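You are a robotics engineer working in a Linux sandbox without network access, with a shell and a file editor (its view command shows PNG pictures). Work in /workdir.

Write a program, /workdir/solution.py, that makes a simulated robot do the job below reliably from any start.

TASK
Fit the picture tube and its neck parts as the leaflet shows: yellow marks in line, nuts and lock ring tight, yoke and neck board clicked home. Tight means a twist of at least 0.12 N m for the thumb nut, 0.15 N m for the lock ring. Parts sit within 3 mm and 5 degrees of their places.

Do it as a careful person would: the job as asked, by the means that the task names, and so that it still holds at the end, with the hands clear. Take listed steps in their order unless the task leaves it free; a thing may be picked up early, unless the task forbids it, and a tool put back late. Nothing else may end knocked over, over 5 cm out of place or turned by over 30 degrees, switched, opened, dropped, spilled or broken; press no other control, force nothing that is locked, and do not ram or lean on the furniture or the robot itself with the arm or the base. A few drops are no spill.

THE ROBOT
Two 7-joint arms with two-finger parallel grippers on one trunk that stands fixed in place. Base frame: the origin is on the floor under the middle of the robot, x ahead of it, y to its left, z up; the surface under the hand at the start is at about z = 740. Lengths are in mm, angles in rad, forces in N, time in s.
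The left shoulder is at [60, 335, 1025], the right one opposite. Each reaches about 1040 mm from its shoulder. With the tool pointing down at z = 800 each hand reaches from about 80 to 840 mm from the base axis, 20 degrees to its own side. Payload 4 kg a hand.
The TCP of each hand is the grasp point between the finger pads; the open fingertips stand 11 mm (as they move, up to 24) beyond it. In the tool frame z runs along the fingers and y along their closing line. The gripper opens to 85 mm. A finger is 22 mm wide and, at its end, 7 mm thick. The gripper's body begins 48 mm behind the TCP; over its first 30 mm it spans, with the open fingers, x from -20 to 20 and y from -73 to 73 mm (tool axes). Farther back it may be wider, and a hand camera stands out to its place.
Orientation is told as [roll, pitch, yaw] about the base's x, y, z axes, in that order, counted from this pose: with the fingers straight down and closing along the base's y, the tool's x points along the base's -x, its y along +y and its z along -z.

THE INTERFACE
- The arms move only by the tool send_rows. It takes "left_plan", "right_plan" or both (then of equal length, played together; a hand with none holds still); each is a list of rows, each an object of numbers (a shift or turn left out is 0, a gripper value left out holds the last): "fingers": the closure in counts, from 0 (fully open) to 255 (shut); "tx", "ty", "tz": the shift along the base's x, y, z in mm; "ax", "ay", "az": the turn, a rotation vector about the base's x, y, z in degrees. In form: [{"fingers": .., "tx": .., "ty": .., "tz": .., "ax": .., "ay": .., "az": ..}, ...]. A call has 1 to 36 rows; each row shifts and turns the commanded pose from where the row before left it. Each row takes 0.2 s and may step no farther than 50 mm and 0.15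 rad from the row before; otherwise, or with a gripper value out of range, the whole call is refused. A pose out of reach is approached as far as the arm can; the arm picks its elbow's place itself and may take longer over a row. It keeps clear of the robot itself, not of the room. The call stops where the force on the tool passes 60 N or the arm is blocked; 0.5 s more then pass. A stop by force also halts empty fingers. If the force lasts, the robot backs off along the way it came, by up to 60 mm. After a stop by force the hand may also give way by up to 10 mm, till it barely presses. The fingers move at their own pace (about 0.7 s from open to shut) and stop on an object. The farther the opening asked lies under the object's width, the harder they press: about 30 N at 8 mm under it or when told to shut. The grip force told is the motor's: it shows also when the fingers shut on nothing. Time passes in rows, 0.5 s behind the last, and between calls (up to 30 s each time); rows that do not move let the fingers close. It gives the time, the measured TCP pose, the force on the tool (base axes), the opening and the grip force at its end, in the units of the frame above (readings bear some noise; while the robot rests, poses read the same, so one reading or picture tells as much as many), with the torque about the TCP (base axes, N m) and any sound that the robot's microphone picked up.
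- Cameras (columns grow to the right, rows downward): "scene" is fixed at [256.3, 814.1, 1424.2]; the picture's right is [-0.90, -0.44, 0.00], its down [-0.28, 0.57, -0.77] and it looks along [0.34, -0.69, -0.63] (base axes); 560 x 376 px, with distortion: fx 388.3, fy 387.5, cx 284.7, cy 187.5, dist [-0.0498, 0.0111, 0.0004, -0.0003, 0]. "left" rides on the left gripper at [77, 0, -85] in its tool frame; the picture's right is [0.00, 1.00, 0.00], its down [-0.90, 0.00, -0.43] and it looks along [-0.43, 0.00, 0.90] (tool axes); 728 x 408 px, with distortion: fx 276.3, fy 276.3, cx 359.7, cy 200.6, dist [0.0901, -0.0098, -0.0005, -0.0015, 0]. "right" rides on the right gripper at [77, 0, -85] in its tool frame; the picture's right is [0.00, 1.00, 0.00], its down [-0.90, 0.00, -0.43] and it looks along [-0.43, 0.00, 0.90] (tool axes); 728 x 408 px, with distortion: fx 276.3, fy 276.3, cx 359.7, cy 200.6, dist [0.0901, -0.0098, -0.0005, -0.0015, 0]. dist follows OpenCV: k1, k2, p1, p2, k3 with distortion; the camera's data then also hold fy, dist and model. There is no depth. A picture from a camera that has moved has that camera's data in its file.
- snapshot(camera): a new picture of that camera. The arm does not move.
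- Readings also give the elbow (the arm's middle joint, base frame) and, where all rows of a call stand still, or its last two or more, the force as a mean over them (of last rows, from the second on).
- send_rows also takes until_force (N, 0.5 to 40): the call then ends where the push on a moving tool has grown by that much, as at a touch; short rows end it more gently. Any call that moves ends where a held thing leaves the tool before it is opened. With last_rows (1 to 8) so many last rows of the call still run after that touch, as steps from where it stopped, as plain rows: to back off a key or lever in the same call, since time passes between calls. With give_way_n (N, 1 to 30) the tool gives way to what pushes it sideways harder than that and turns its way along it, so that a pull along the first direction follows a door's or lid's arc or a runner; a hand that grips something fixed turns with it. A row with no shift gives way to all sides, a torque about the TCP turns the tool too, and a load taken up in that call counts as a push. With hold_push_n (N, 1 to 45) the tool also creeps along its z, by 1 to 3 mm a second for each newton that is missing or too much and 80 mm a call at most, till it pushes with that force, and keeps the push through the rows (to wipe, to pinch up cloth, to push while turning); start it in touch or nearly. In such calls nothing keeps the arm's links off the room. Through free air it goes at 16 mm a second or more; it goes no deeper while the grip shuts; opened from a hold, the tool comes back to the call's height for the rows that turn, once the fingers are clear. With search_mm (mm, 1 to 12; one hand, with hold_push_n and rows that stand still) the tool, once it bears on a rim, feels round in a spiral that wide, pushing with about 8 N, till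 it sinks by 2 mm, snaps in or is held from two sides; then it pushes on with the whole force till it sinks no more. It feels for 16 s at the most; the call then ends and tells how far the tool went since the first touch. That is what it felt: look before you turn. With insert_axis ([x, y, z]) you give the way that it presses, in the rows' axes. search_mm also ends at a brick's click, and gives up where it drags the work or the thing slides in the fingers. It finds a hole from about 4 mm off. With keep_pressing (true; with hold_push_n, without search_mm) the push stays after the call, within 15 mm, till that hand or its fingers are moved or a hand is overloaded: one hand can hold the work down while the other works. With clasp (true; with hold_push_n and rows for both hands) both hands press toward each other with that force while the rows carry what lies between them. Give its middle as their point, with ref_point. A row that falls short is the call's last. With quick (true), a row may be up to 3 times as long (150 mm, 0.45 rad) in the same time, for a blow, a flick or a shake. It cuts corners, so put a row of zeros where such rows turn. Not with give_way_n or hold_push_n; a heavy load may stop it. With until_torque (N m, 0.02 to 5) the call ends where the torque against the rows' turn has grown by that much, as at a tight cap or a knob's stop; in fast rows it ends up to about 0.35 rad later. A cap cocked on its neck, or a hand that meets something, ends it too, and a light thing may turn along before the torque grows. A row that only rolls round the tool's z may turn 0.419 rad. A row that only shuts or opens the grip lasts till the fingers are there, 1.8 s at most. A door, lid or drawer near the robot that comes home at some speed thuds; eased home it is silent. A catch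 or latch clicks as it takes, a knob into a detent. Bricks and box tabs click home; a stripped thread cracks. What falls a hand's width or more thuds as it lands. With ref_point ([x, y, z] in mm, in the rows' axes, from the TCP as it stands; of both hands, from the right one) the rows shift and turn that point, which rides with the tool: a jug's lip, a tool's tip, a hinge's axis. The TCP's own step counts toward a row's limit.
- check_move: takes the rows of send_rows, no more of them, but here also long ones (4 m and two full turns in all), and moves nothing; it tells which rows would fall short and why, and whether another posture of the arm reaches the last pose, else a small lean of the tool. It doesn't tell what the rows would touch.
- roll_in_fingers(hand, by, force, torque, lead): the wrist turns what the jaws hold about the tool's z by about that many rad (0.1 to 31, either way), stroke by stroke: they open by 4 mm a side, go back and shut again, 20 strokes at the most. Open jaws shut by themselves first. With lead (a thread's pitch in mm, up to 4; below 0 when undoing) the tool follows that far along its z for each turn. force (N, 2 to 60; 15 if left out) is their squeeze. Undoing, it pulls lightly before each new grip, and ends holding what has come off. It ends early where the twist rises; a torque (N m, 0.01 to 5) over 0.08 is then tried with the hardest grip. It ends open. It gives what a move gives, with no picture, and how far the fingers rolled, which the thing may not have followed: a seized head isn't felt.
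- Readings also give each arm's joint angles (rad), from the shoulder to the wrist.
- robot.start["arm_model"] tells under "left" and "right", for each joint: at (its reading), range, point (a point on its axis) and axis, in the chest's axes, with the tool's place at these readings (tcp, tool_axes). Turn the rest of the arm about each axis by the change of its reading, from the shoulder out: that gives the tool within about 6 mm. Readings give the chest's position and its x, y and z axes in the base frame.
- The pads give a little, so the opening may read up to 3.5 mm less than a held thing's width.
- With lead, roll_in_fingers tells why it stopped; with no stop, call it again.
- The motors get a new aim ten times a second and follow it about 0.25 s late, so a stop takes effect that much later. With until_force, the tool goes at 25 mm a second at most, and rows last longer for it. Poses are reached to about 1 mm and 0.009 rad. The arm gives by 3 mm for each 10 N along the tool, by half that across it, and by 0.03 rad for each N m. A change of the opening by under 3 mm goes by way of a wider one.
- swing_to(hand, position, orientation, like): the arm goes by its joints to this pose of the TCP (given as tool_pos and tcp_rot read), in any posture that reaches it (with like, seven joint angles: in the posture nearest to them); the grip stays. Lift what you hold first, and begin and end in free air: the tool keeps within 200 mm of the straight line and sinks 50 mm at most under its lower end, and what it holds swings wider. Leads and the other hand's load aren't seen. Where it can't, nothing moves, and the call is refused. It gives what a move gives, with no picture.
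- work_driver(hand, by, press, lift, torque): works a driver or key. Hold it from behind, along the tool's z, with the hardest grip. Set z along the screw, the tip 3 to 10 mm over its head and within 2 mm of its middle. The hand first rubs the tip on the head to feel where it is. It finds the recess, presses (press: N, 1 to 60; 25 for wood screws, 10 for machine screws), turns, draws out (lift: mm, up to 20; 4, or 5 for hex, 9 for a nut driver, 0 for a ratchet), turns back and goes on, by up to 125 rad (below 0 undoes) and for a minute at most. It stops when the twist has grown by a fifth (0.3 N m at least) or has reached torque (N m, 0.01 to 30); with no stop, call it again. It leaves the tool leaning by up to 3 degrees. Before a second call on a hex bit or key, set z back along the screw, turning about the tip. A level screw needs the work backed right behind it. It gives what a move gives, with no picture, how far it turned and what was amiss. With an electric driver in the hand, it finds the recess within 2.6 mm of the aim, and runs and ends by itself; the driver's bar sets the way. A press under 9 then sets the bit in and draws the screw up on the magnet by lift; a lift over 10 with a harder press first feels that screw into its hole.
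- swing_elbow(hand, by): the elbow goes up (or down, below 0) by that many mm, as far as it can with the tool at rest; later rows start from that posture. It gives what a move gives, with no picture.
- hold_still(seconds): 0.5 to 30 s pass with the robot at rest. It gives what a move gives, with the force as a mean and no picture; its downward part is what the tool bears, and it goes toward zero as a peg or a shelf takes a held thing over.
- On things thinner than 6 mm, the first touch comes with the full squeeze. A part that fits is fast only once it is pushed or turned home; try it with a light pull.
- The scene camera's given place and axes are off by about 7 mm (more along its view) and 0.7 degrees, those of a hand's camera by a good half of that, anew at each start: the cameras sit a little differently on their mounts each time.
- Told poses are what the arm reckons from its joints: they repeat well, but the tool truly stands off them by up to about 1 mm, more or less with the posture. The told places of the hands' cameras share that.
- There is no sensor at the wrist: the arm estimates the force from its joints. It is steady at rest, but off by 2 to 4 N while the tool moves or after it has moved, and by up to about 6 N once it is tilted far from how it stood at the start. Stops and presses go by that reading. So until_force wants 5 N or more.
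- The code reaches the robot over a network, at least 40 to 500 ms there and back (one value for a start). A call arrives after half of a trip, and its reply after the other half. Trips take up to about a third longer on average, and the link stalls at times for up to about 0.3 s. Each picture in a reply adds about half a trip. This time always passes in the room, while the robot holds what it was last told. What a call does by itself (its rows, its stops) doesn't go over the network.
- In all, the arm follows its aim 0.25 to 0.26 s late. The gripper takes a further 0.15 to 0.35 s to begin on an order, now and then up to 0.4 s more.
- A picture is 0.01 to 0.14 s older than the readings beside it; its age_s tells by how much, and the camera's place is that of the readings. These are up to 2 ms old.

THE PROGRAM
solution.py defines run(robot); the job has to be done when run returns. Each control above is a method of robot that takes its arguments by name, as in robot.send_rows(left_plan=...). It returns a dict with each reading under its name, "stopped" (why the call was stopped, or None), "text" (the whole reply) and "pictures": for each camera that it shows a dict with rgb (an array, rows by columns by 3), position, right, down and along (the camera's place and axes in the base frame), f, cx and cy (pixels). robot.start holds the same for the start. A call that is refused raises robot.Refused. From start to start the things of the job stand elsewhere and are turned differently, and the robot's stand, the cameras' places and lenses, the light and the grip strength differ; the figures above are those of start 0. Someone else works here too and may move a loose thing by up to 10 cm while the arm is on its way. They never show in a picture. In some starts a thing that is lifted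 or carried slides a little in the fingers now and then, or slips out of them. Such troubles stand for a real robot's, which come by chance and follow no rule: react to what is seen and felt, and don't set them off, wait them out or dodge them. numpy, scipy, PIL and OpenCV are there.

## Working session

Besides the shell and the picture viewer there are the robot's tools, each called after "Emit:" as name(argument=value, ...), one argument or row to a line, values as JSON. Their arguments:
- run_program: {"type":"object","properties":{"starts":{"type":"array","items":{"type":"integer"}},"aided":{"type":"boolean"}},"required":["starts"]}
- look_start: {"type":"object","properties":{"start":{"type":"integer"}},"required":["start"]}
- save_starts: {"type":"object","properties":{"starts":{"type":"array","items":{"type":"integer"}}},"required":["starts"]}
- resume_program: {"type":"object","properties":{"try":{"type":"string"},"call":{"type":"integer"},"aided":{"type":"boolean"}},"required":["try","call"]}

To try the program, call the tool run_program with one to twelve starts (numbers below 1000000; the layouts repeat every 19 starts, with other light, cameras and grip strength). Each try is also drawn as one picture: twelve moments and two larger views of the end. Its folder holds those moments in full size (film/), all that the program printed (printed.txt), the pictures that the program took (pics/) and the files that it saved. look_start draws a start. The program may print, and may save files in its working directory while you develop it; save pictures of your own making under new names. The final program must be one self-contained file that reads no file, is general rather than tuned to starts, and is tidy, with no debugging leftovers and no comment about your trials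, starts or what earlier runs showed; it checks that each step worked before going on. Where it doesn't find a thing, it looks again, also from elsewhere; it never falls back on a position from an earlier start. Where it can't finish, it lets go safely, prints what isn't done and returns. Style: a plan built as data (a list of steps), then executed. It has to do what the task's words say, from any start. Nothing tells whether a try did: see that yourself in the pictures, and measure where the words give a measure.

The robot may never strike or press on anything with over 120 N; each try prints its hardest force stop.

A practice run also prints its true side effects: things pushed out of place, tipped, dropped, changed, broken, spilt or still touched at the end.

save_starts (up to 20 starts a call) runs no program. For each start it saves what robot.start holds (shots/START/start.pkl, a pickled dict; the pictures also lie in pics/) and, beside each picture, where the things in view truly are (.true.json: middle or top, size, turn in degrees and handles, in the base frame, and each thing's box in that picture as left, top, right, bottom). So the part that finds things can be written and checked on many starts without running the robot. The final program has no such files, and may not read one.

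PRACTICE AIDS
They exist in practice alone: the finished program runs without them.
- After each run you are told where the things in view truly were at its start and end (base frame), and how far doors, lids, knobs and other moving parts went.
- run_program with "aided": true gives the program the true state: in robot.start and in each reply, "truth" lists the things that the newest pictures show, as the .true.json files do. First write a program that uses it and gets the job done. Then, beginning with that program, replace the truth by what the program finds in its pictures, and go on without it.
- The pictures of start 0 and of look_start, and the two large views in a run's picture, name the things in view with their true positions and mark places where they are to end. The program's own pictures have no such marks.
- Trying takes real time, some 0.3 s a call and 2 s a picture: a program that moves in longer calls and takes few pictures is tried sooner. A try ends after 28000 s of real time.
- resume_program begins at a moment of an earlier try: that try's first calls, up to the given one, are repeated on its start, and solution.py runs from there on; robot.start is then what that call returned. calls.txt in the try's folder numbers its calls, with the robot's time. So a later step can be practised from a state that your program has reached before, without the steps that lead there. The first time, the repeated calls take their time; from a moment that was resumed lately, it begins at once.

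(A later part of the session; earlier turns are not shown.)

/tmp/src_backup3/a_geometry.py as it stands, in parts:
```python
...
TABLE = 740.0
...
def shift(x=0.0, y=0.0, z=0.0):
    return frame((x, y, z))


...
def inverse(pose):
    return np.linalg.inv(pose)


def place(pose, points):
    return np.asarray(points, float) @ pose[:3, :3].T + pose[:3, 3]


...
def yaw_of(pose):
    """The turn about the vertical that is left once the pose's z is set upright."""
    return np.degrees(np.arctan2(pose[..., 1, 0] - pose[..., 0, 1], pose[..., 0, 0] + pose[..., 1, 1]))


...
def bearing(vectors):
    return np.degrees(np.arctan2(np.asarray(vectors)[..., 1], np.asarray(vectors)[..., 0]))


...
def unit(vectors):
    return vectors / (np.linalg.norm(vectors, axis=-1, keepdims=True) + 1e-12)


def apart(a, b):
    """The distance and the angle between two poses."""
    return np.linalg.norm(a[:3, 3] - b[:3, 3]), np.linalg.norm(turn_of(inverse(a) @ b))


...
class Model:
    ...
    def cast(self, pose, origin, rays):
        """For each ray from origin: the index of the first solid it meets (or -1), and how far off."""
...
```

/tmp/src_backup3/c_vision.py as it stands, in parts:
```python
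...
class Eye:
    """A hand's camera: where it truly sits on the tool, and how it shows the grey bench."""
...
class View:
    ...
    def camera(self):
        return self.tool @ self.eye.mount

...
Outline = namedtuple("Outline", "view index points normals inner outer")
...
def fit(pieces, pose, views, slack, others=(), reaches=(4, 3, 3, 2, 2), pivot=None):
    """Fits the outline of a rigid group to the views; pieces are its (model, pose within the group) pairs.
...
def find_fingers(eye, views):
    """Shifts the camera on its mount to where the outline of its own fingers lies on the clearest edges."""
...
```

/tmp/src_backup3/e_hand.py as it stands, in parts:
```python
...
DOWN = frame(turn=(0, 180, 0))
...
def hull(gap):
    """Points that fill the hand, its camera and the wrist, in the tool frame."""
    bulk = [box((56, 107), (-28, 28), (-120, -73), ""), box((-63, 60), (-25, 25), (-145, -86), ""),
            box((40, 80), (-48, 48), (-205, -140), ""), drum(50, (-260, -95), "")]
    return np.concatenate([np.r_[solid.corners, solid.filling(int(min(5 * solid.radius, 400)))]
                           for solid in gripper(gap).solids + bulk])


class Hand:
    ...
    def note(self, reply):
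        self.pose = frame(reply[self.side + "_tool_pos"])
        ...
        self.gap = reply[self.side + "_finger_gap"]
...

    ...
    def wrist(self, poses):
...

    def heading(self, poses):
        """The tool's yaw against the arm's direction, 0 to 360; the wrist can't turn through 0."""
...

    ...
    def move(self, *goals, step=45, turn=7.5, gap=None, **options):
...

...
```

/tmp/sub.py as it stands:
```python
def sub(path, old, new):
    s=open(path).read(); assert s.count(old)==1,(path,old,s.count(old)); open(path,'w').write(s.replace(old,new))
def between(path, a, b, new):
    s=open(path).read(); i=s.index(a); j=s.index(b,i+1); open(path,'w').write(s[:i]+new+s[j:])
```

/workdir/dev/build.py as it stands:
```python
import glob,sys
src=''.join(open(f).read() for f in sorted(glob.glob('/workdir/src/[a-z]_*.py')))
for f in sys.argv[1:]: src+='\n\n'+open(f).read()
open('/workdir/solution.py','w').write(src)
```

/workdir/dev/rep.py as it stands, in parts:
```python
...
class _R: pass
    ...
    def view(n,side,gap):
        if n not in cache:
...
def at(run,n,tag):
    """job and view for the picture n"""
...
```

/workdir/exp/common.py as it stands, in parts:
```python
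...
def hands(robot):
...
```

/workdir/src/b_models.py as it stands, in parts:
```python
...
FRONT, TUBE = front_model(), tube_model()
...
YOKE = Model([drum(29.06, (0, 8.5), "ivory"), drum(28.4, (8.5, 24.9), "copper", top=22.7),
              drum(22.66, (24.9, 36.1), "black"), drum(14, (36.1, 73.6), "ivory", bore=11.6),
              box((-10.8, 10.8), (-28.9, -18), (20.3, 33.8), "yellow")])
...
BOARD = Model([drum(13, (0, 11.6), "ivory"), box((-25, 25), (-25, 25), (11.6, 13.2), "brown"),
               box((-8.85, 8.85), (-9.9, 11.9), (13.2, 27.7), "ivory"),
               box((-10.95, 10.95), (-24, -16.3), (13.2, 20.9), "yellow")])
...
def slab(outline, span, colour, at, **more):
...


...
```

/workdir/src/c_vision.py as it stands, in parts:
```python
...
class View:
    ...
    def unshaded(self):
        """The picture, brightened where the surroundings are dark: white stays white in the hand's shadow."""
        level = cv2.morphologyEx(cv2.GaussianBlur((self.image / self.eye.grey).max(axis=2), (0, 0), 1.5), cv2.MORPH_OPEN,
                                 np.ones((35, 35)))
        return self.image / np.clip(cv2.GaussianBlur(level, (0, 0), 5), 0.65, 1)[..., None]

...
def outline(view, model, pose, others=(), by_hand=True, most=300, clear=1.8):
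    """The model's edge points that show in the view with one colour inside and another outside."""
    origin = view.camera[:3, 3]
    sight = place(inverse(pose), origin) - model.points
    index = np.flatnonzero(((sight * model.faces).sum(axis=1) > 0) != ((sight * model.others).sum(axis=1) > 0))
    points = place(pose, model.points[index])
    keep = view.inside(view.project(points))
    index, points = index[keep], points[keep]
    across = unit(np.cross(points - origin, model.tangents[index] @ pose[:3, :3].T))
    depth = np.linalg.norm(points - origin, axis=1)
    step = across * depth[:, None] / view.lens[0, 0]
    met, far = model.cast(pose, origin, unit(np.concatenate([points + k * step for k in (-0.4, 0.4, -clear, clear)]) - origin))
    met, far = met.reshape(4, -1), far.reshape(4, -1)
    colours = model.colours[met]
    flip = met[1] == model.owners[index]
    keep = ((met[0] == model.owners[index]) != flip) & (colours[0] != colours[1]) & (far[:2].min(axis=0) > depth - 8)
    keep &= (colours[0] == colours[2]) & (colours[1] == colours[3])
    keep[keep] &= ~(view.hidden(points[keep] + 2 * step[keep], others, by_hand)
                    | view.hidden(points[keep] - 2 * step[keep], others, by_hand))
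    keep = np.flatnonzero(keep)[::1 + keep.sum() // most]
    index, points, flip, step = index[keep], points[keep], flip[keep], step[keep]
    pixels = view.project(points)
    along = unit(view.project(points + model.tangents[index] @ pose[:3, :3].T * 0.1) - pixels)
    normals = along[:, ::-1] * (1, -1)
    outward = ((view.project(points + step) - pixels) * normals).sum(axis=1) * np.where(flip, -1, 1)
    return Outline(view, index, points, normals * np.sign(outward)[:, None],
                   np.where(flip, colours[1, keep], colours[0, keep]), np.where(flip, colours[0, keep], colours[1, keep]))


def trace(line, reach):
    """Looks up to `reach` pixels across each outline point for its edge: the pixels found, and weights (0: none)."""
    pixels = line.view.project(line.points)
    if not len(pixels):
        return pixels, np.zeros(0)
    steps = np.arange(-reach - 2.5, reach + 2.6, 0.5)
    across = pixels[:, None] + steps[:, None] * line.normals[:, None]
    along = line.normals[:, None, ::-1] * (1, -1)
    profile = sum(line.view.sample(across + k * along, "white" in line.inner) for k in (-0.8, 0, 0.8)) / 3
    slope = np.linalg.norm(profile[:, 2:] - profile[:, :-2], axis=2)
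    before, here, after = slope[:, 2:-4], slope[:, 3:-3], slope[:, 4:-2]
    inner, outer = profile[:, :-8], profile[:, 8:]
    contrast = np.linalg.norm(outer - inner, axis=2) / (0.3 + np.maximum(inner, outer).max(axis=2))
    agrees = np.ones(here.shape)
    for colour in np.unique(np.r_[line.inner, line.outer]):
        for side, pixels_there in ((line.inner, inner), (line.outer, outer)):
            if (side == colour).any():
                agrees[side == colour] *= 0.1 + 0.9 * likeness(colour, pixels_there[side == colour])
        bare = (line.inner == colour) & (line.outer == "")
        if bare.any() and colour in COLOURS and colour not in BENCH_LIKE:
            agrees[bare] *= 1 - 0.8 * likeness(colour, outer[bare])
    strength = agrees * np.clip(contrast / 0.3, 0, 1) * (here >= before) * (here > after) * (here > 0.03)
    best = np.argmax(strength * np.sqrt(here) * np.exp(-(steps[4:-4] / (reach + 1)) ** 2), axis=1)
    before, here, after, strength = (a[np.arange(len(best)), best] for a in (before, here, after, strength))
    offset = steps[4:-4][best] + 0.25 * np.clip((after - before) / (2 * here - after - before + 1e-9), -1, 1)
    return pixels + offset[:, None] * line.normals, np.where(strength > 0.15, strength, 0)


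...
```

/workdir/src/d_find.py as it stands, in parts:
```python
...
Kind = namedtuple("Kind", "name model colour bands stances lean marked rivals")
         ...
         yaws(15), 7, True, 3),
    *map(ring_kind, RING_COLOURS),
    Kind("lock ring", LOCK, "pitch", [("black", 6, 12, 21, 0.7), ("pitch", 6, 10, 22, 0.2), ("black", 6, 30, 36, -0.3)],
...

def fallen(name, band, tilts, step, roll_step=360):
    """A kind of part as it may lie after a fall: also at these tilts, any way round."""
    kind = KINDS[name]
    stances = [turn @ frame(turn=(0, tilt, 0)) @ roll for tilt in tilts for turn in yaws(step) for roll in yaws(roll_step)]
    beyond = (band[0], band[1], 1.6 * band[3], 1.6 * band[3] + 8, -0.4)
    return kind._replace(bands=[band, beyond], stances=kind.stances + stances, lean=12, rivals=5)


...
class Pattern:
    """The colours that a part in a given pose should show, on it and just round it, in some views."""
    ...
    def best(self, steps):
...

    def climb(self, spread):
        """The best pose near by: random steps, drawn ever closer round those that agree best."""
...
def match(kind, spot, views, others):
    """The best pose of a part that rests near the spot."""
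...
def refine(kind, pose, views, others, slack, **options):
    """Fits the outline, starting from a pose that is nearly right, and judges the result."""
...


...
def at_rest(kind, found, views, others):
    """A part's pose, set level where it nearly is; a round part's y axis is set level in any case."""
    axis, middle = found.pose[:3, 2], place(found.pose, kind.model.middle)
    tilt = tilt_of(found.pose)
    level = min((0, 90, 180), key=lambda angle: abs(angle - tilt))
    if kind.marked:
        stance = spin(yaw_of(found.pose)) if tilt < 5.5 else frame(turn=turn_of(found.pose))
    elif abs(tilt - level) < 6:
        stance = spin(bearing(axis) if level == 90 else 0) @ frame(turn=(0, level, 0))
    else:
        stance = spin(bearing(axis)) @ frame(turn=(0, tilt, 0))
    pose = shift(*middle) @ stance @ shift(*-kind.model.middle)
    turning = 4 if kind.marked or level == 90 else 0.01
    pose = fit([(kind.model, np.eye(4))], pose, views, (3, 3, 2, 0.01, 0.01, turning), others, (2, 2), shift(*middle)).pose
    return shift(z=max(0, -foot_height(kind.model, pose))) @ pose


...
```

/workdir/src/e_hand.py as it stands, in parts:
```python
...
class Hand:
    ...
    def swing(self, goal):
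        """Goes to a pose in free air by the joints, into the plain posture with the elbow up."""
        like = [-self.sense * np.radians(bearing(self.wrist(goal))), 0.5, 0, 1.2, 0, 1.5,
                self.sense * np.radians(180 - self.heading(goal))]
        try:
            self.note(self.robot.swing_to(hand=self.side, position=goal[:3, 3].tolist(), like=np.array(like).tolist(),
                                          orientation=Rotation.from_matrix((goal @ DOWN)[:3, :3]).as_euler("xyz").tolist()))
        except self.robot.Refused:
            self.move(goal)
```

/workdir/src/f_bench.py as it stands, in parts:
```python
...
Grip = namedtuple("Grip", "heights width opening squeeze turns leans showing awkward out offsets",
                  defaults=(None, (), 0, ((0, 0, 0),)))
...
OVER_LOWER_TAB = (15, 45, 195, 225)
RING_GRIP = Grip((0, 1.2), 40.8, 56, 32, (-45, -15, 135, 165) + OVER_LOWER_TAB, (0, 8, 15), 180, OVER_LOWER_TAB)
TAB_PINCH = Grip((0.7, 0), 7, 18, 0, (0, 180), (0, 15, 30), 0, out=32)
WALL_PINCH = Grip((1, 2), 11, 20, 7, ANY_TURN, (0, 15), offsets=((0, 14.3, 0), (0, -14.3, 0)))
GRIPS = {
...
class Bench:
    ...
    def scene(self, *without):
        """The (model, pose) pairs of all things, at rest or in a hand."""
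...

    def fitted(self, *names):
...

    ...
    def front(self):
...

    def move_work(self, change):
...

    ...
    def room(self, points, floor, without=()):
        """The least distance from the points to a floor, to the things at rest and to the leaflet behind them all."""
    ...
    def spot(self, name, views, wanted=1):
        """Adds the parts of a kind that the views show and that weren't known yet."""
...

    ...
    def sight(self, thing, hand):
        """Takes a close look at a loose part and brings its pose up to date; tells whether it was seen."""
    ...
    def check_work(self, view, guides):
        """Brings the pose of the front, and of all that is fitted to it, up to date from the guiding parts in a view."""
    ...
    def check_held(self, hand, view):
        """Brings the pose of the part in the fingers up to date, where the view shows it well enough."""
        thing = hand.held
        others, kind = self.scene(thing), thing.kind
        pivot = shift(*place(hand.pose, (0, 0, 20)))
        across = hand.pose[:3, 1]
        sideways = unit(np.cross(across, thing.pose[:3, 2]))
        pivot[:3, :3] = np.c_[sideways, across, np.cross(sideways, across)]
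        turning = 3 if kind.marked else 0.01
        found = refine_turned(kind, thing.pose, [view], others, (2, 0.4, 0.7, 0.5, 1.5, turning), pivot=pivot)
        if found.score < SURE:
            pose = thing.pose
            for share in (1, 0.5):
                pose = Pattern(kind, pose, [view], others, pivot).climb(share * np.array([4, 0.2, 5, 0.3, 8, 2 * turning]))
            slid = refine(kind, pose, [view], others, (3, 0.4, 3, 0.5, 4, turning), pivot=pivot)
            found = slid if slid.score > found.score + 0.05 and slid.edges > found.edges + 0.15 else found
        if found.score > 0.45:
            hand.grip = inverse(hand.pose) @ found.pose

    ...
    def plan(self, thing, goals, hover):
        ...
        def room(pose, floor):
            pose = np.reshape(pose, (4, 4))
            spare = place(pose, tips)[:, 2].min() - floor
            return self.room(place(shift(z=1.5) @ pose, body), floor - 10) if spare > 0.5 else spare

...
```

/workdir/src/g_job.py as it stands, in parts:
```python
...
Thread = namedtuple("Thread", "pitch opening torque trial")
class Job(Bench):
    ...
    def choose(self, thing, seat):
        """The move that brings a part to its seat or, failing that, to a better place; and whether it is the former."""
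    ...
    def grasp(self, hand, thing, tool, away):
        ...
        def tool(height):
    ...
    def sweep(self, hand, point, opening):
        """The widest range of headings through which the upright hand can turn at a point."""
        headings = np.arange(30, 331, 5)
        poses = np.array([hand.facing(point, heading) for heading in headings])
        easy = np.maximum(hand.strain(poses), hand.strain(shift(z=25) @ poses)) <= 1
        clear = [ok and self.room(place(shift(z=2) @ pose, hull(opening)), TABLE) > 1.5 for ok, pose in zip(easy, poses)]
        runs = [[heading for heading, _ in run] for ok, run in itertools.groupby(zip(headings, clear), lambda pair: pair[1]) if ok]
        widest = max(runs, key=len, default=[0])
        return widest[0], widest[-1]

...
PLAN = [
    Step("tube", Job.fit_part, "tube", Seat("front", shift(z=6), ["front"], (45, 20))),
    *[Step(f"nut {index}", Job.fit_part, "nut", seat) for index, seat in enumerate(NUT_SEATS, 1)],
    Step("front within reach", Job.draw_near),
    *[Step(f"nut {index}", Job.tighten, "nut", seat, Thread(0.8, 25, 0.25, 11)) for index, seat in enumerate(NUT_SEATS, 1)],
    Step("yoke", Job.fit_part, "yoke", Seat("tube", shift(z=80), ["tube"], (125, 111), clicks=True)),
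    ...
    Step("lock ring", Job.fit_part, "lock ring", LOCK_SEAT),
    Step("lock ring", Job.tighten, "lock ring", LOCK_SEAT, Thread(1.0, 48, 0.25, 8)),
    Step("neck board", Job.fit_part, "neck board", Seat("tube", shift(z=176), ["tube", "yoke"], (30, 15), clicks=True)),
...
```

```bash
cd /workdir && grep -E '^   #(6[89]|7[0-4]|25[7-9]|26[0-5]|33[5-9]|34[0-4]) ' runs/027_start87/log.txt | cut -c1-190 | sed 's/ q\[.*\]//; s/T\[.*\] g/g/'
```

```text
   #68 1407.7 send_ r n3 [ -0.2   0.1 -15.    0.    0.    0. ] {'until_force': 8} -> [ 536.3 -300.9  772.1] [   0.1   -0.1 -130.1] F[ 1.5 -1.   0.7] g20.0/0 q[  3  43  -1
   #69 1409.2 send_ r n1 [0 0 0 0 0 0] f234  -> [ 536.2 -300.9  773.2] [   0.1    0.  -130.1] F[ 1.8 -0.8  0.8] g10.4/10  
   #70 1410.9 send_ r n4 [ 0.  0. 25.  0.  0. -0.]  -> [ 536.2 -300.8  797.5] [   0.1    0.  -130.1] F[ 0.  -0.1 -0.3] g10.4/10  
   #71 1413.8 send_ r n10 [-90.3 207.9  -6.8   0.   -0.   25.2]  -> [445.6 -92.2 790.4] [   0.1   -0.1 -104.8] F[1.6 0.  1.2] g10.4/9  
   #72 1416.9 send_ r n10 [  0.    0.  -28.6   0.    0.    0. ] {'until_force': 6} -> [446.  -93.3 765. ] [   0.1    0.  -104.9] F[ 0.8 -0.8  0.8] g10.4/10 q[ 28  42  -5
   #73 1418.5 send_ r n1 [0 0 0 0 0 0] f194  -> [446.2 -93.2 765. ] [   0.2    0.  -104.9] F[ 1.  -0.5  0.7] g20.0/0  
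   #74 1419.5 send_ r n1 [ 0.  0. 18.  0.  0.  0.]  -> [446.1 -93.3 783.3] [   0.2    0.  -104.8] F[ 0.6 -0.8 -1. ] g20.0/0  
   #257 1849.4 send_ r n1 [ 0.9  1.4  1.   0.  -0.   0. ]  -> [ 513.  -292.2  788.9] [  0.1   0.  105.5] F[ 1.1 -0.7  0.9] g18.4/0  
   #258 1850.5 send_ r n1 [-0.4 -1.3 -0.4  0.  -0.  -0. ]  -> [ 512.1 -294.1  788.5] [  0.1   0.  105.5] F[ 1.4 -0.6  0.8] g18.4/0  
   #259 1852.2 send_ r n4 [  0.5   0.6 -15.3   0.   -0.    0. ] {'until_force': 8} -> [ 512.4 -293.6  772.9] [  0.1   0.  105.5] F[ 0.3 -0.1  1.6] g18.4/0 q[ 31  47  42 
   #260 1853.6 send_ r n1 [0 0 0 0 0 0] f255  -> [ 512.4 -293.5  773.2] [  0.1   0.  105.5] F[ 0.3 -0.4  1.8] g8.0/28  
   #261 1855.2 send_ r n4 [ 0.  0. 25.  0. -0.  0.]  -> [ 512.8 -292.6  797.9] [  0.1   0.  105.5] F[ 0.8 -0.4 -0.3] g8.0/28  
   #262 1859.6 send_ r n17 [-116.7  411.5   -8.    -0.    -0.    44.8]  -> [395.4 118.2 790.3] [ -0.2   0.  150.2] F[ 0.7 -1.1  0.5] g8.0/28 
   #263 1862.8 send_ r n10 [  0.    0.  -29.2  -0.    0.    0. ] {'until_force': 6} -> [396.6 117.4 765.1] [ -0.1   0.  150.2] F[ 1.1 -0.8  0.5] g8.0/27 q[ 71  55  34  82
   #264 1864.3 send_ r n1 [0 0 0 0 0 0] f200  -> [395.6 117.3 765. ] [ -0.1   0.  150.2] F[1.5 0.  0.1] g18.0/0  
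   #265 1865.4 send_ r n1 [ 0.   0.  18.3 -0.   0.   0. ]  -> [395.5 117.6 783.4] [ -0.1   0.1 150.2] F[ 1.3 -1.3  0.1] g18.0/0  
   #335 2014.5 send_ r n1 [ 0.2 -1.7  0.7  1.3 -0.  -0.5]  -> [ 535.9 -292.6  799.4] [  8.2   8.1 -93.3] F[0.4 1.3 1.3] g20.0/0  
   #336 2015.5 send_ r n1 [-0.7  0.5 -0.7 -0.   0.   0. ]  -> [ 534.  -292.2  797.8] [  8.1   8.1 -93.3] F[-0.1  0.6  1.9] g20.0/0  
   #337 2016.5 send_ r n1 [ 1.2  0.1  0.9 -0.   0.   0. ]  -> [ 535.4 -291.7  799.1] [  8.2   8.1 -93.3] F[-0.1  0.1  1.5] g20.0/0  
   #338 2018.5 send_ r n5 [  2.7  -0.6 -20.5  -0.    0.   -0. ] {'until_force': 8} -> [ 538.3 -292.3  777.8] [  8.1   8.1 -93.3] F[0.7 0.7 2.1] g20.0/0 q[-12  41 -17 109
   #339 2019.9 send_ r n1 [0 0 0 0 0 0] f234  -> [ 538.7 -292.8  778.6] [  8.1   8.4 -93.3] F[0.9 0.1 2.5] g11.6/14  
   #340 2021.5 send_ r n4 [ 0.  0. 25. -0.  0. -0.]  -> [ 537.6 -292.5  803.7] [  8.1   8.4 -93.2] F[1.6 0.8 0.2] g11.6/13  
   #341 2024.5 send_ r n10 [-91.2 212.1 -13.5 -10.2   6.3  33.5]  -> [447.4 -80.2 790.1] [  0.    0.2 -60. ] F[ 1.7 -0.7  0.5] g11.2/13  
   #342 2027.5 send_ r n10 [  0.    0.  -28.8  -0.   -0.    0. ] {'until_force': 6} -> [447.2 -80.2 765.1] [  0.1   0.3 -60.1] F[ 1.2 -0.5  0.9] g11.2/14 q[ 21  44 -17 1
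   #343 2029.0 send_ r n1 [0 0 0 0 0 0] f194  -> [447.3 -80.2 765.1] [  0.1   0.3 -60.1] F[ 1.6 -0.7  0.4] g20.8/0  
   #344 2030.2 send_ r n1 [ 0.  0. 18. -0. -0. -0.]  -> [446.6 -80.7 783.4] [  0.1   0.3 -60.1] F[ 0.7 -0.4  0. ] g20.8/0  
```

```bash
cd /workdir && python3 - <<'E'
exec(open('/tmp/sub.py').read())
B='src/f_bench.py'
sub(B,'RING_GRIP = Grip((0, 1.2),','RING_GRIP = Grip((-0.5, 0.5),')
sub(B,'TAB_PINCH = Grip((0.7, 0),','TAB_PINCH = Grip((-0.3, 0.6),')
sub(B,'WALL_PINCH = Grip((1, 2),','WALL_PINCH = Grip((0, 0.8),')
sub(B,'floor - 10) if spare > 0.5 else spare','floor - 10) if spare > -0.9 else spare')
E
python3 dev/build.py; awk 'length>120{print FILENAME":"FNR": "length": "$0}' src/*.py; python3 -m pyflakes solution.py 2>&1 | head
```

```text
src/b_models.py:108: 127:         solids += [slab(pad, (-half - 1.65, -half), "black", across), slab(pad, (-half - 6.75, -half - 1.65), "metal", across),
src/c_vision.py:104: 121:         level = cv2.morphologyEx(cv2.GaussianBlur((self.image / self.eye.grey).max(axis=2), (0, 0), 1.5), cv2.MORPH_OPEN,
src/c_vision.py:147: 127:     met, far = model.cast(pose, origin, unit(np.concatenate([points + k * step for k in (-0.4, 0.4, -clear, clear)]) - origin))
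src/c_vision.py:162: 122:                    np.where(flip, colours[1, keep], colours[0, keep]), np.where(flip, colours[0, keep], colours[1, keep]))
src/c_vision.py:252: 122:             there = cv2.remap(slope, (pixels + np.tensordot(across, moves, 1)).astype(np.float32), None, cv2.INTER_LINEAR)
src/d_find.py:26: 121:     Kind("yoke", YOKE, "copper", [("copper", 16, 22, 30, 0.25), ("ivory", 60, 0, 13, 0.6), ("copper", 16, 42, 50, -0.4)],
src/d_find.py:31: 123:     Kind("neck board", BOARD, "brown", [("brown", 11, 14, 25, 0.3), ("ivory", 22, 0, 9, 0.6), ("yellow", 16, 15, 26, 0.05),
src/d_find.py:38: 123:     stances = [turn @ frame(turn=(0, tilt, 0)) @ roll for tilt in tilts for turn in yaws(step) for roll in yaws(roll_step)]
src/d_find.py:201: 123:     pose = fit([(kind.model, np.eye(4))], pose, views, (3, 3, 2, 0.01, 0.01, turning), others, (2, 2), shift(*middle)).pose
src/e_hand.py:171: 124:                                           orientation=Rotation.from_matrix((goal @ DOWN)[:3, :3]).as_euler("xyz").tolist()))
src/f_bench.py:52: 122:     costs = [0.3 * (height - grip.heights[0]) + 0.04 * min(abs(lean), 55) + 0.05 * abs(offset[0]) + (turn in grip.awkward)
src/f_bench.py:84: 126:         return [thing for thing in self.things if thing not in without and all(thing is not hand.held for hand in self.hands)]
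src/f_bench.py:178: 122:         if not any(self.spot("front", [view]) for view in sorted(self.overview, key=lambda view: abs(view.camera[1, 3]))):
src/f_bench.py:247: 125:             found = max(refine(kind, thing.pose, thing.views, others, slack), match(kind, thing.middle, thing.views, others),
src/f_bench.py:258: 122:         """A pose from which the camera sees a part well, and from another side than when the hand is about to grip it."""
src/f_bench.py:270: 121:         """Brings the pose of the front, and of all that is fitted to it, up to date from the guiding parts in a view."""
src/f_bench.py:295: 122:             self.move_work(Pattern(front.kind, front.pose, views, self.scene(front)).best(steps)[1] @ inverse(front.pose))
src/f_bench.py:312: 123:                 pose = Pattern(kind, pose, [view], others, pivot).climb(share * np.array([4, 0.2, 5, 0.3, 8, 2 * turning]))
src/f_bench.py:336: 121:         """The easiest way for one hand to grip a part and bring it to one of the goals, from hover above it; or None."""
src/g_job.py:157: 123:             held_back = hand.move(shift(z=tool(seat.stops[0])[2, 3] - hand.pose[2, 3]) @ hand.pose, step=4, until_force=12)
src/g_job.py:164: 121:         """Makes sure that a part sits in its place, looking from other sides if in doubt; tells how far it is turned."""
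src/g_job.py:192: 121:         """Lowers the tool to a level, feeling for the hole where the part bears on a rim; tells whether it got there."""
src/g_job.py:233: 121:         clear = [ok and self.room(place(shift(z=2) @ pose, hull(opening)), TABLE) > 1.5 for ok, pose in zip(easy, poses)]
src/g_job.py:234: 131:         runs = [[heading for heading, _ in run] for ok, run in itertools.groupby(zip(headings, clear), lambda pair: pair[1]) if ok]
src/g_job.py:309: 121:         """Slides the front toward the robot if no upright hand reaches one of the threads; parts in its way go aside."""
src/g_job.py:317: 124:             return np.concatenate([place(self.front.pose, FRONT.points[::7]) + share * by for share in np.arange(1, 7) / 6])
src/g_job.py:436: 124:     *[Step(f"nut {index}", Job.tighten, "nut", seat, Thread(0.8, 25, 0.25, 11)) for index, seat in enumerate(NUT_SEATS, 1)],
python3.13: No module named pyflakes
```

```bash
cd /workdir && python3 - <<'E'
exec(open('/tmp/sub.py').read())
M,V,F,H,B,J=['src/'+n+'.py' for n in 'b_models c_vision d_find e_hand f_bench g_job'.split()]
sub(M,'''"black", across), slab(pad, (-half - 6.75''','''"black", across),
                   slab(pad, (-half - 6.75''')
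between(V,'        level = cv2.morphologyEx(','        return self.image / np.clip','''        brightness = cv2.GaussianBlur((self.image / self.eye.grey).max(axis=2), (0, 0), 1.5)
        level = cv2.morphologyEx(brightness, cv2.MORPH_OPEN, np.ones((35, 35)))
''')
between(V,'    met, far = model.cast(pose, origin, unit(np.concatenate','    colours = model.colours[met]','''    beside = np.concatenate([points + k * step for k in (-0.4, 0.4, -clear, clear)])
    met, far = (result.reshape(4, -1) for result in model.cast(pose, origin, unit(beside - origin)))
''')
between(V,'    return Outline(view, index, points, normals','\n\ndef trace','''    inner, outer = np.where(flip, colours[1::-1, keep], colours[:2, keep])
    return Outline(view, index, points, normals * np.sign(outward)[:, None], inner, outer)
''')
sub(V,'''            there = cv2.remap(slope, (pixels + np.tensordot(across, moves, 1)).astype(np.float32), None, cv2.INTER_LINEAR)
''','''            moved = (pixels + np.tensordot(across, moves, 1)).astype(np.float32)
            there = cv2.remap(slope, moved, None, cv2.INTER_LINEAR)
''')
between(F,'    Kind("yoke"','    *map(ring_kind','''    Kind("yoke", YOKE, "copper",
         [("copper", 16, 22, 30, 0.25), ("ivory", 60, 0, 13, 0.6), ("copper", 16, 42, 50, -0.4)], yaws(15), 7, True, 3),
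''')
between(F,'    Kind("neck board"','\n\ndef fallen','''    Kind("neck board", BOARD, "brown",
         [("brown", 11, 14, 25, 0.3), ("ivory", 22, 0, 9, 0.6), ("yellow", 16, 15, 26, 0.05),
          ("brown", 11, 42, 50, -0.4)], yaws(15), 14, True, 3))}
''')
sub(F,'''@ roll for tilt in tilts for turn in yaws(step) for roll in yaws(roll_step)]''','''@ roll
               for tilt in tilts for turn in yaws(step) for roll in yaws(roll_step)]''')
between(F,'    turning = 4 if kind.marked','    return shift(z=max(0, -foot','''    slack = (3, 3, 2, 0.01, 0.01, 4 if kind.marked or level == 90 else 0.01)
    pose = fit([(kind.model, np.eye(4))], pose, views, slack, others, (2, 2), shift(*middle)).pose
''')
between(H,'        like = [-self.sense','        except self.robot.Refused','''        like = np.array([-self.sense * np.radians(bearing(self.wrist(goal))), 0.5, 0, 1.2, 0, 1.5,
                         self.sense * np.radians(180 - self.heading(goal))])
        angles = Rotation.from_matrix((goal @ DOWN)[:3, :3]).as_euler("xyz")
        try:
            self.note(self.robot.swing_to(hand=self.side, position=goal[:3, 3].tolist(), orientation=angles.tolist(),
                                          like=like.tolist()))
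''')
sub(B,''' + 0.05 * abs(offset[0]) + (turn in grip.awkward)
             + (0 if''',''' + 0.05 * abs(offset[0])
             + (turn in grip.awkward) + (0 if''')
sub(B,'''        return [thing for thing in self.things if thing not in without and all(thing is not hand.held for hand in self.hands)]
''','''        return [thing for thing in self.things if thing not in (*without, *(hand.held for hand in self.hands))]
''')
sub(B,'''        if not any(self.spot("front", [view]) for view in sorted(self.overview, key=lambda view: abs(view.camera[1, 3]))):
''','''        middle_first = sorted(self.overview, key=lambda view: abs(view.camera[1, 3]))
        if not any(self.spot("front", [view]) for view in middle_first):
''')
sub(B,'''            found = max(refine(kind, thing.pose, thing.views, others, slack), match(kind, thing.middle, thing.views, others),
                        key=lambda found: found.score)
''','''            found = max(refine(kind, thing.pose, thing.views, others, slack),
                        match(kind, thing.middle, thing.views, others), key=lambda found: found.score)
''')
sub(B,'A pose from which the camera sees a part well, and from another side than when the hand is about to grip it.','A pose from which the camera sees a part well, and from another side than the hand will grip it from.')
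sub(B,'Brings the pose of the front, and of all that is fitted to it, up to date from the guiding parts in a view.','Brings the pose of the front, with all that is fitted to it, up to date from the guides in a view.')
sub(B,'''            self.move_work(Pattern(front.kind, front.pose, views, self.scene(front)).best(steps)[1] @ inverse(front.pose))
''','''            _, pose = Pattern(front.kind, front.pose, views, self.scene(front)).best(steps)
            self.move_work(pose @ inverse(front.pose))
''')
sub(B,'''            pose = thing.pose
            for share in (1, 0.5):
                pose = Pattern(kind, pose, [view], others, pivot).climb(share * np.array([4, 0.2, 5, 0.3, 8, 2 * turning]))
''','''            pose, spread = thing.pose, np.array([4, 0.2, 5, 0.3, 8, 2 * turning])
            for share in (1, 0.5):
                pose = Pattern(kind, pose, [view], others, pivot).climb(share * spread)
''')
sub(B,'The easiest way for one hand to grip a part and bring it to one of the goals, from hover above it; or None.','The easiest way to grip a part and bring it to one of the goals, from hover above that; or None.')
sub(J,'''            held_back = hand.move(shift(z=tool(seat.stops[0])[2, 3] - hand.pose[2, 3]) @ hand.pose, step=4, until_force=12)
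''','''            rise = tool(seat.stops[0])[2, 3] - hand.pose[2, 3]
            held_back = hand.move(shift(z=rise) @ hand.pose, step=4, until_force=12)
''')
sub(J,'Makes sure that a part sits in its place, looking from other sides if in doubt; tells how far it is turned.','Makes sure that a part sits in its place, from other sides if in doubt; tells how far it is turned.')
sub(J,'Lowers the tool to a level, feeling for the hole where the part bears on a rim; tells whether it got there.','Lowers the tool to a level, feeling for the hole if the part bears on a rim; tells if it got there.')
between(J,'        clear = [ok and self.room','        widest = max(','''        clear = [ok and self.room(place(shift(z=2) @ pose, hull(opening)), TABLE) > 1.5
                 for ok, pose in zip(easy, poses)]
        runs = [[heading for heading, _ in run]
                for ok, run in itertools.groupby(zip(headings, clear), lambda pair: pair[1]) if ok]
''')
sub(J,'Slides the front toward the robot if no upright hand reaches one of the threads; parts in its way go aside.','Slides the front nearer if no upright hand reaches one of the threads; parts in its way go aside.')
sub(J,'''            return np.concatenate([place(self.front.pose, FRONT.points[::7]) + share * by for share in np.arange(1, 7) / 6])
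''','''            edges = place(self.front.pose, FRONT.points[::7])
            return np.concatenate([edges + share * by for share in np.arange(1, 7) / 6])
''')
sub(J,'''Job.tighten, "nut", seat, Thread(0.8, 25, 0.25, 11)) for''','''Job.tighten, "nut", seat, NUT_THREAD) for''')
sub(J,'''LOCK_SEAT, Thread(1.0, 48, 0.25, 8)),''','''LOCK_SEAT, LOCK_THREAD),''')
sub(J,'''rest=3)

''','''rest=3)
NUT_THREAD, LOCK_THREAD = Thread(0.8, 25, 0.25, 11), Thread(1.0, 48, 0.25, 8)

''')
E
python3 dev/build.py; awk 'length>120{print FILENAME":"FNR": "length": "$0}' src/*.py
cat > /tmp/chk.py <<'E'
exec(open('/workdir/dev/rep.py').read())
run='runs/025_start87'
job,v,a=at(run,416,'held'); job.check_held(job.active,v); job.scene(); print(job.active.held.middle)
job.check_work(v,['tube','yoke']); print(job.fitted('tube')[0].middle)
job,v,a=at(run,164,'held'); g=job.active.grip.copy(); job.check_held(job.active,v); print(apart(g,job.active.grip))
job,v,a=at(run,449,'sight'); print(job.sight(a[0],job.active),a[0].middle); m,d=job.choose(a[0],PLAN[13].seat); print(d,m.hand.side,place(m.grasp,(0,0,22.5)),yaw_of(m.grasp@DOWN))
print(job.sweep(job.active,place(job.front.pose,(80,64,60)),25))
e=Eye(); e.grey=job.hands[0].eye.grey
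vs=[w for w in job.overview if w.eye is job.hands[0].eye]; m0=job.hands[0].eye.mount.copy()
for w in vs: w.eye=e
find_fingers(e,vs[3:]); print((inverse(m0)@e.mount)[:3,3])
E
python3 /tmp/chk.py
```

```text
[623.57 -56.62 943.99]
[626.68 -60.57 838.2 ]
(np.float64(0.22865926214475404), np.float64(0.30631028047384073))
True [ 430.59 -254.62  760.49]
True right [-0.    0.   -0.49] -15.000000000000002
(np.int64(145), np.int64(330))
[-0.46  0.56 -0.8 ]
```

```bash
cd /workdir && python3 dev/build.py dev/hook.py
```

```text
(no output)
```

Emit:
run_program(
  starts=[76,78,83,84],
  aided=true,
)

```text
start 76: the program ran to its end; ended at 1202 s after 484 calls; force stops 0; side effects: none; picture: runs/028_start76/film.png
truly, at the start (base frame, mm): television front middle [574.0, 56.0, 760.0], turned 148.0 degrees; picture tube middle [696.0, 385.0, 846.0], turned 148.0 degrees; purple magnet ring middle [541.0, -156.0, 758.0], turned 80.0 degrees; purple magnet ring middle [599.0, -254.0, 758.0], turned -100.0 degrees; white magnet ring middle [480.0, -156.0, 758.0], turned 92.0 degrees; white magnet ring middle [540.0, -254.0, 758.0], turned -88.0 degrees; green magnet ring middle [481.0, -254.0, 758.0], turned -76.0 degrees; green magnet ring middle [599.0, -156.0, 758.0], turned 104.0 degrees; thumb nut middle [461.0, 465.0, 749.0], turned -14.0 degrees; thumb nut middle [423.0, 331.0, 749.0], turned -141.0 degrees; thumb nut middle [467.0, 397.0, 749.0], turned -43.0 degrees; thumb nut middle [790.0, 227.0, 749.0], turned 45.0 degrees; deflection yoke middle [799.0, -47.0, 777.0], turned 39.0 degrees; lock ring middle [720.0, -165.0, 754.0], turned 66.0 degrees; neck board middle [624.0, -364.0, 754.0], turned -42.0 degrees; ring board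 middle [610.0, -205.0, 749.0], turned -90.0 degrees
truly, at the end (base frame, mm): television front middle [572.0, 58.0, 760.0], turned 149.0 degrees; picture tube middle [594.0, 45.0, 839.0], turned 149.0 degrees; purple magnet ring middle [589.0, 46.0, 864.0], turned 168.0 degrees; purple magnet ring middle [591.0, 41.0, 868.0], turned -132.0 degrees; white magnet ring middle [596.0, 41.0, 872.0], turned -68.0 degrees; thumb nut middle [629.0, -52.0, 777.0], turned -85.0 degrees; thumb nut middle [695.0, 57.0, 777.0], turned 124.0 degrees; thumb nut middle [559.0, 141.0, 777.0], turned -116.0 degrees; thumb nut middle [492.0, 32.0, 777.0], turned 0.0 degrees; deflection yoke middle [594.0, 45.0, 863.0], turned 149.0 degrees; lock ring middle [594.0, 45.0, 892.0], turned 68.0 degrees; neck board middle [594.0, 45.0, 936.0], turned 149.0 degrees; pilot bulb middle [700.0, 560.0, 765.0], turned -90.0 degrees; tube board middle [620.0, 330.0, 747.0], turned -90.0 degrees; red plug middle [697.0, -568.0, 745.0], turned -85.0 degrees; red loom middle [720.0, -486.0, 743.0]
green ring 2: the green ring slipped from the fingers
Done.
calls 484 time 1202.0 cpu 125

start 78: the program ran to its end; ended at 1160 s after 482 calls; force stops 0; side effects: none; picture: runs/028_start78/film.png
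truly, at the start (base frame, mm): television front middle [578.0, -117.0, 760.0], turned 1.0 degrees; picture tube middle [677.0, 304.0, 846.0], turned -24.0 degrees; purple magnet ring middle [491.0, -256.0, 758.0], turned 80.0 degrees; purple magnet ring middle [549.0, -354.0, 758.0], turned -100.0 degrees; white magnet ring middle [430.0, -256.0, 758.0], turned 92.0 degrees; white magnet ring middle [490.0, -354.0, 758.0], turned -88.0 degrees; green magnet ring middle [431.0, -354.0, 758.0], turned -76.0 degrees; green magnet ring middle [549.0, -256.0, 758.0], turned 104.0 degrees; thumb nut middle [674.0, 183.0, 757.0], turned -156.0 degrees; thumb nut middle [647.0, 4.0, 749.0], turned 139.0 degrees; thumb nut middle [585.0, 64.0, 749.0], turned -83.0 degrees; thumb nut middle [379.0, 170.0, 749.0], turned -47.0 degrees; deflection yoke middle [640.0, -467.0, 777.0], turned -129.0 degrees; lock ring middle [514.0, 65.0, 746.0], turned 101.0 degrees; neck board middle [686.0, -309.0, 762.0], turned -101.0 degrees; pilot bulb middle [650.0, 460.0, 765.0], turned -90.0 degrees
truly, at the end (base frame, mm): television front middle [575.0, -115.0, 760.0], turned 1.0 degrees; picture tube middle [550.0, -116.0, 839.0], turned 1.0 degrees; purple magnet ring middle [554.0, -114.0, 864.0], turned 21.0 degrees; white magnet ring middle [546.0, -113.0, 872.0], turned 140.0 degrees; white magnet ring middle [546.0, -117.0, 876.0], turned -160.0 degrees; green magnet ring middle [554.0, -119.0, 884.0], turned -40.0 degrees; green magnet ring middle [549.0, -121.0, 880.0], turned -99.0 degrees; thumb nut middle [631.0, -178.0, 777.0], turned -177.0 degrees; thumb nut middle [629.0, -50.0, 777.0], turned 97.0 degrees; thumb nut middle [471.0, -180.0, 777.0], turned -106.0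 degrees; thumb nut middle [469.0, -52.0, 777.0], turned -87.0 degrees; deflection yoke middle [550.0, -116.0, 863.0], turned 1.0 degrees; lock ring middle [550.0, -116.0, 892.0], turned 88.0 degrees; neck board middle [550.0, -116.0, 936.0], turned 1.0 degrees; pilot bulb middle [650.0, 460.0, 765.0], turned -90.0 degrees; control knob middle [697.0, 505.0, 756.0], turned -125.0 degrees
Done.
calls 482 time 1160.0 cpu 102

start 83: the program ran to its end; ended at 440 s after 174 calls; force stops 0; side effects: none; picture: runs/028_start83/film.png
truly, at the start (base frame, mm): television front middle [495.0, 4.0, 760.0], turned 100.0 degrees; picture tube middle [596.0, 375.0, 843.0], turned 84.0 degrees; purple magnet ring middle [441.0, -206.0, 758.0], turned 80.0 degrees; purple magnet ring middle [499.0, -304.0, 758.0], turned -100.0 degrees; white magnet ring middle [380.0, -206.0, 758.0], turned 92.0 degrees; white magnet ring middle [440.0, -304.0, 758.0], turned -88.0 degrees; green magnet ring middle [381.0, -304.0, 758.0], turned -76.0 degrees; green magnet ring middle [499.0, -206.0, 758.0], turned 104.0 degrees; thumb nut middle [364.0, -1.0, 749.0], turned -41.0 degrees; thumb nut middle [665.0, 198.0, 757.0], turned 32.0 degrees; thumb nut middle [446.0, 443.0, 749.0], turned -179.0 degrees; thumb nut middle [487.0, 258.0, 757.0], turned 0.0 degrees; deflection yoke middle [685.0, -157.0, 781.0], turned -171.0 degrees; lock ring middle [563.0, -378.0, 746.0], turned 9.0 degrees; neck board middle [428.0, -413.0, 754.0], turned 80.0 degrees; tube board middle [527.0, 278.0, 747.0], turned -90.0 degrees
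truly, at the end (base frame, mm): television front middle [496.0, 4.0, 760.0], turned 100.0 degrees; picture tube middle [500.0, -20.0, 839.0], turned 100.0 degrees; white magnet ring middle [380.0, -206.0, 758.0], turned 92.0 degrees; green magnet ring middle [381.0, -304.0, 758.0], turned -76.0 degrees; thumb nut middle [364.0, -1.0, 749.0], turned -41.0 degrees; thumb nut middle [549.0, 69.0, 782.0], turned 124.0 degrees; thumb nut middle [423.0, 48.0, 782.0], turned -36.0 degrees; deflection yoke middle [685.0, -157.0, 781.0], turned -171.0 degrees; lock ring middle [563.0, -378.0, 746.0], turned 9.0 degrees; neck board middle [428.0, -413.0, 754.0], turned 80.0 degrees; pilot bulb middle [600.0, 510.0, 765.0], turned -90.0 degrees; control knob middle [645.0, 510.0, 756.0], turned -40.0 degrees; red loom middle [620.0, -536.0, 743.0]; control knob middle [647.0, 555.0, 756.0], turned -125.0 degrees; red plug middle [597.0, -618.0, 745.0], turned -85.0 degrees; smoothing capacitor middle [697.0, 585.0, 778.0], turned -90.0 degrees
nut 3: no hand can get at the nut
nut 4: no hand can get at the nut
nut 4: no hand can get at the nut
nut 4: no hand can get at the nut
nut 4: no hand can get at the nut
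nut 4: the nut isn't where it was
nut 4: no hand can get at the nut
nut 4: no hand can get at the nut
nut 4: no hand can get at the nut
nut 4: no hand can get at the nut
nut 4: no hand can get at the nut
Not done: nut 4 (fit_part), front within reach (draw_near), nut 1 (tighten), nut 2 (tighten), nut 3 (tighten), nut 4 (tighten), yoke (fit_part), purple ring 1 (fit_part), purple ring 2 (fit_part), white ring 1 (fit_part), white ring 2 (fit_part), green ring 1 (fit_part), green ring 2 (fit_part), lock ring (fit_part), lock ring (tighten), neck board (fit_part)
calls 174 time 440.2 cpu 154

start 84: the program ran to its end; ended at 1235 s after 506 calls; force stops 0; side effects: none; picture: runs/028_start84/film.png
truly, at the start (base frame, mm): television front middle [577.0, 35.0, 760.0], turned -175.0 degrees; picture tube middle [616.0, 237.0, 843.0], turned 17.0 degrees; purple magnet ring middle [441.0, -156.0, 758.0], turned 80.0 degrees; purple magnet ring middle [499.0, -254.0, 758.0], turned -100.0 degrees; white magnet ring middle [380.0, -156.0, 758.0], turned 92.0 degrees; white magnet ring middle [440.0, -254.0, 758.0], turned -88.0 degrees; green magnet ring middle [381.0, -254.0, 758.0], turned -76.0 degrees; green magnet ring middle [499.0, -156.0, 758.0], turned 104.0 degrees; thumb nut middle [398.0, 99.0, 749.0], turned -84.0 degrees; thumb nut middle [348.0, 362.0, 749.0], turned -28.0 degrees; thumb nut middle [355.0, -34.0, 749.0], turned -138.0 degrees; thumb nut middle [394.0, 414.0, 757.0], turned 124.0 degrees; deflection yoke middle [642.0, -293.0, 785.0], turned 90.0 degrees; lock ring middle [715.0, -124.0, 746.0], turned 75.0 degrees; neck board middle [445.0, -355.0, 754.0], turned -62.0 degrees; ring board middle [510.0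, -205.0, 749.0], turned -90.0 degrees
truly, at the end (base frame, mm): television front middle [575.0, 34.0, 760.0], turned -175.0 degrees; picture tube middle [599.0, 36.0, 839.0], turned -175.0 degrees; purple magnet ring middle [595.0, 35.0, 864.0], turned -155.0 degrees; purple magnet ring middle [599.0, 32.0, 868.0], turned -95.0 degrees; white magnet ring middle [603.0, 33.0, 872.0], turned -37.0 degrees; white magnet ring middle [604.0, 38.0, 876.0], turned 23.0 degrees; green magnet ring middle [595.0, 39.0, 884.0], turned 145.0 degrees; green magnet ring middle [600.0, 41.0, 880.0], turned 85.0 degrees; thumb nut middle [525.0, -34.0, 777.0], turned -121.0 degrees; thumb nut middle [514.0, 93.0, 777.0], turned -87.0 degrees; thumb nut middle [673.0, 107.0, 777.0], turned -128.0 degrees; thumb nut middle [685.0, -20.0, 777.0], turned 103.0 degrees; deflection yoke middle [599.0, 36.0, 863.0], turned -175.0 degrees; lock ring middle [599.0, 36.0, 892.0], turned 79.0 degrees; neck board middle [599.0, 36.0, 936.0], turned -174.0 degrees; pilot bulb middle [600.0, 560.0, 765.0], turned -90.0 degrees
Done.
calls 506 time 1234.4 cpu 104
```

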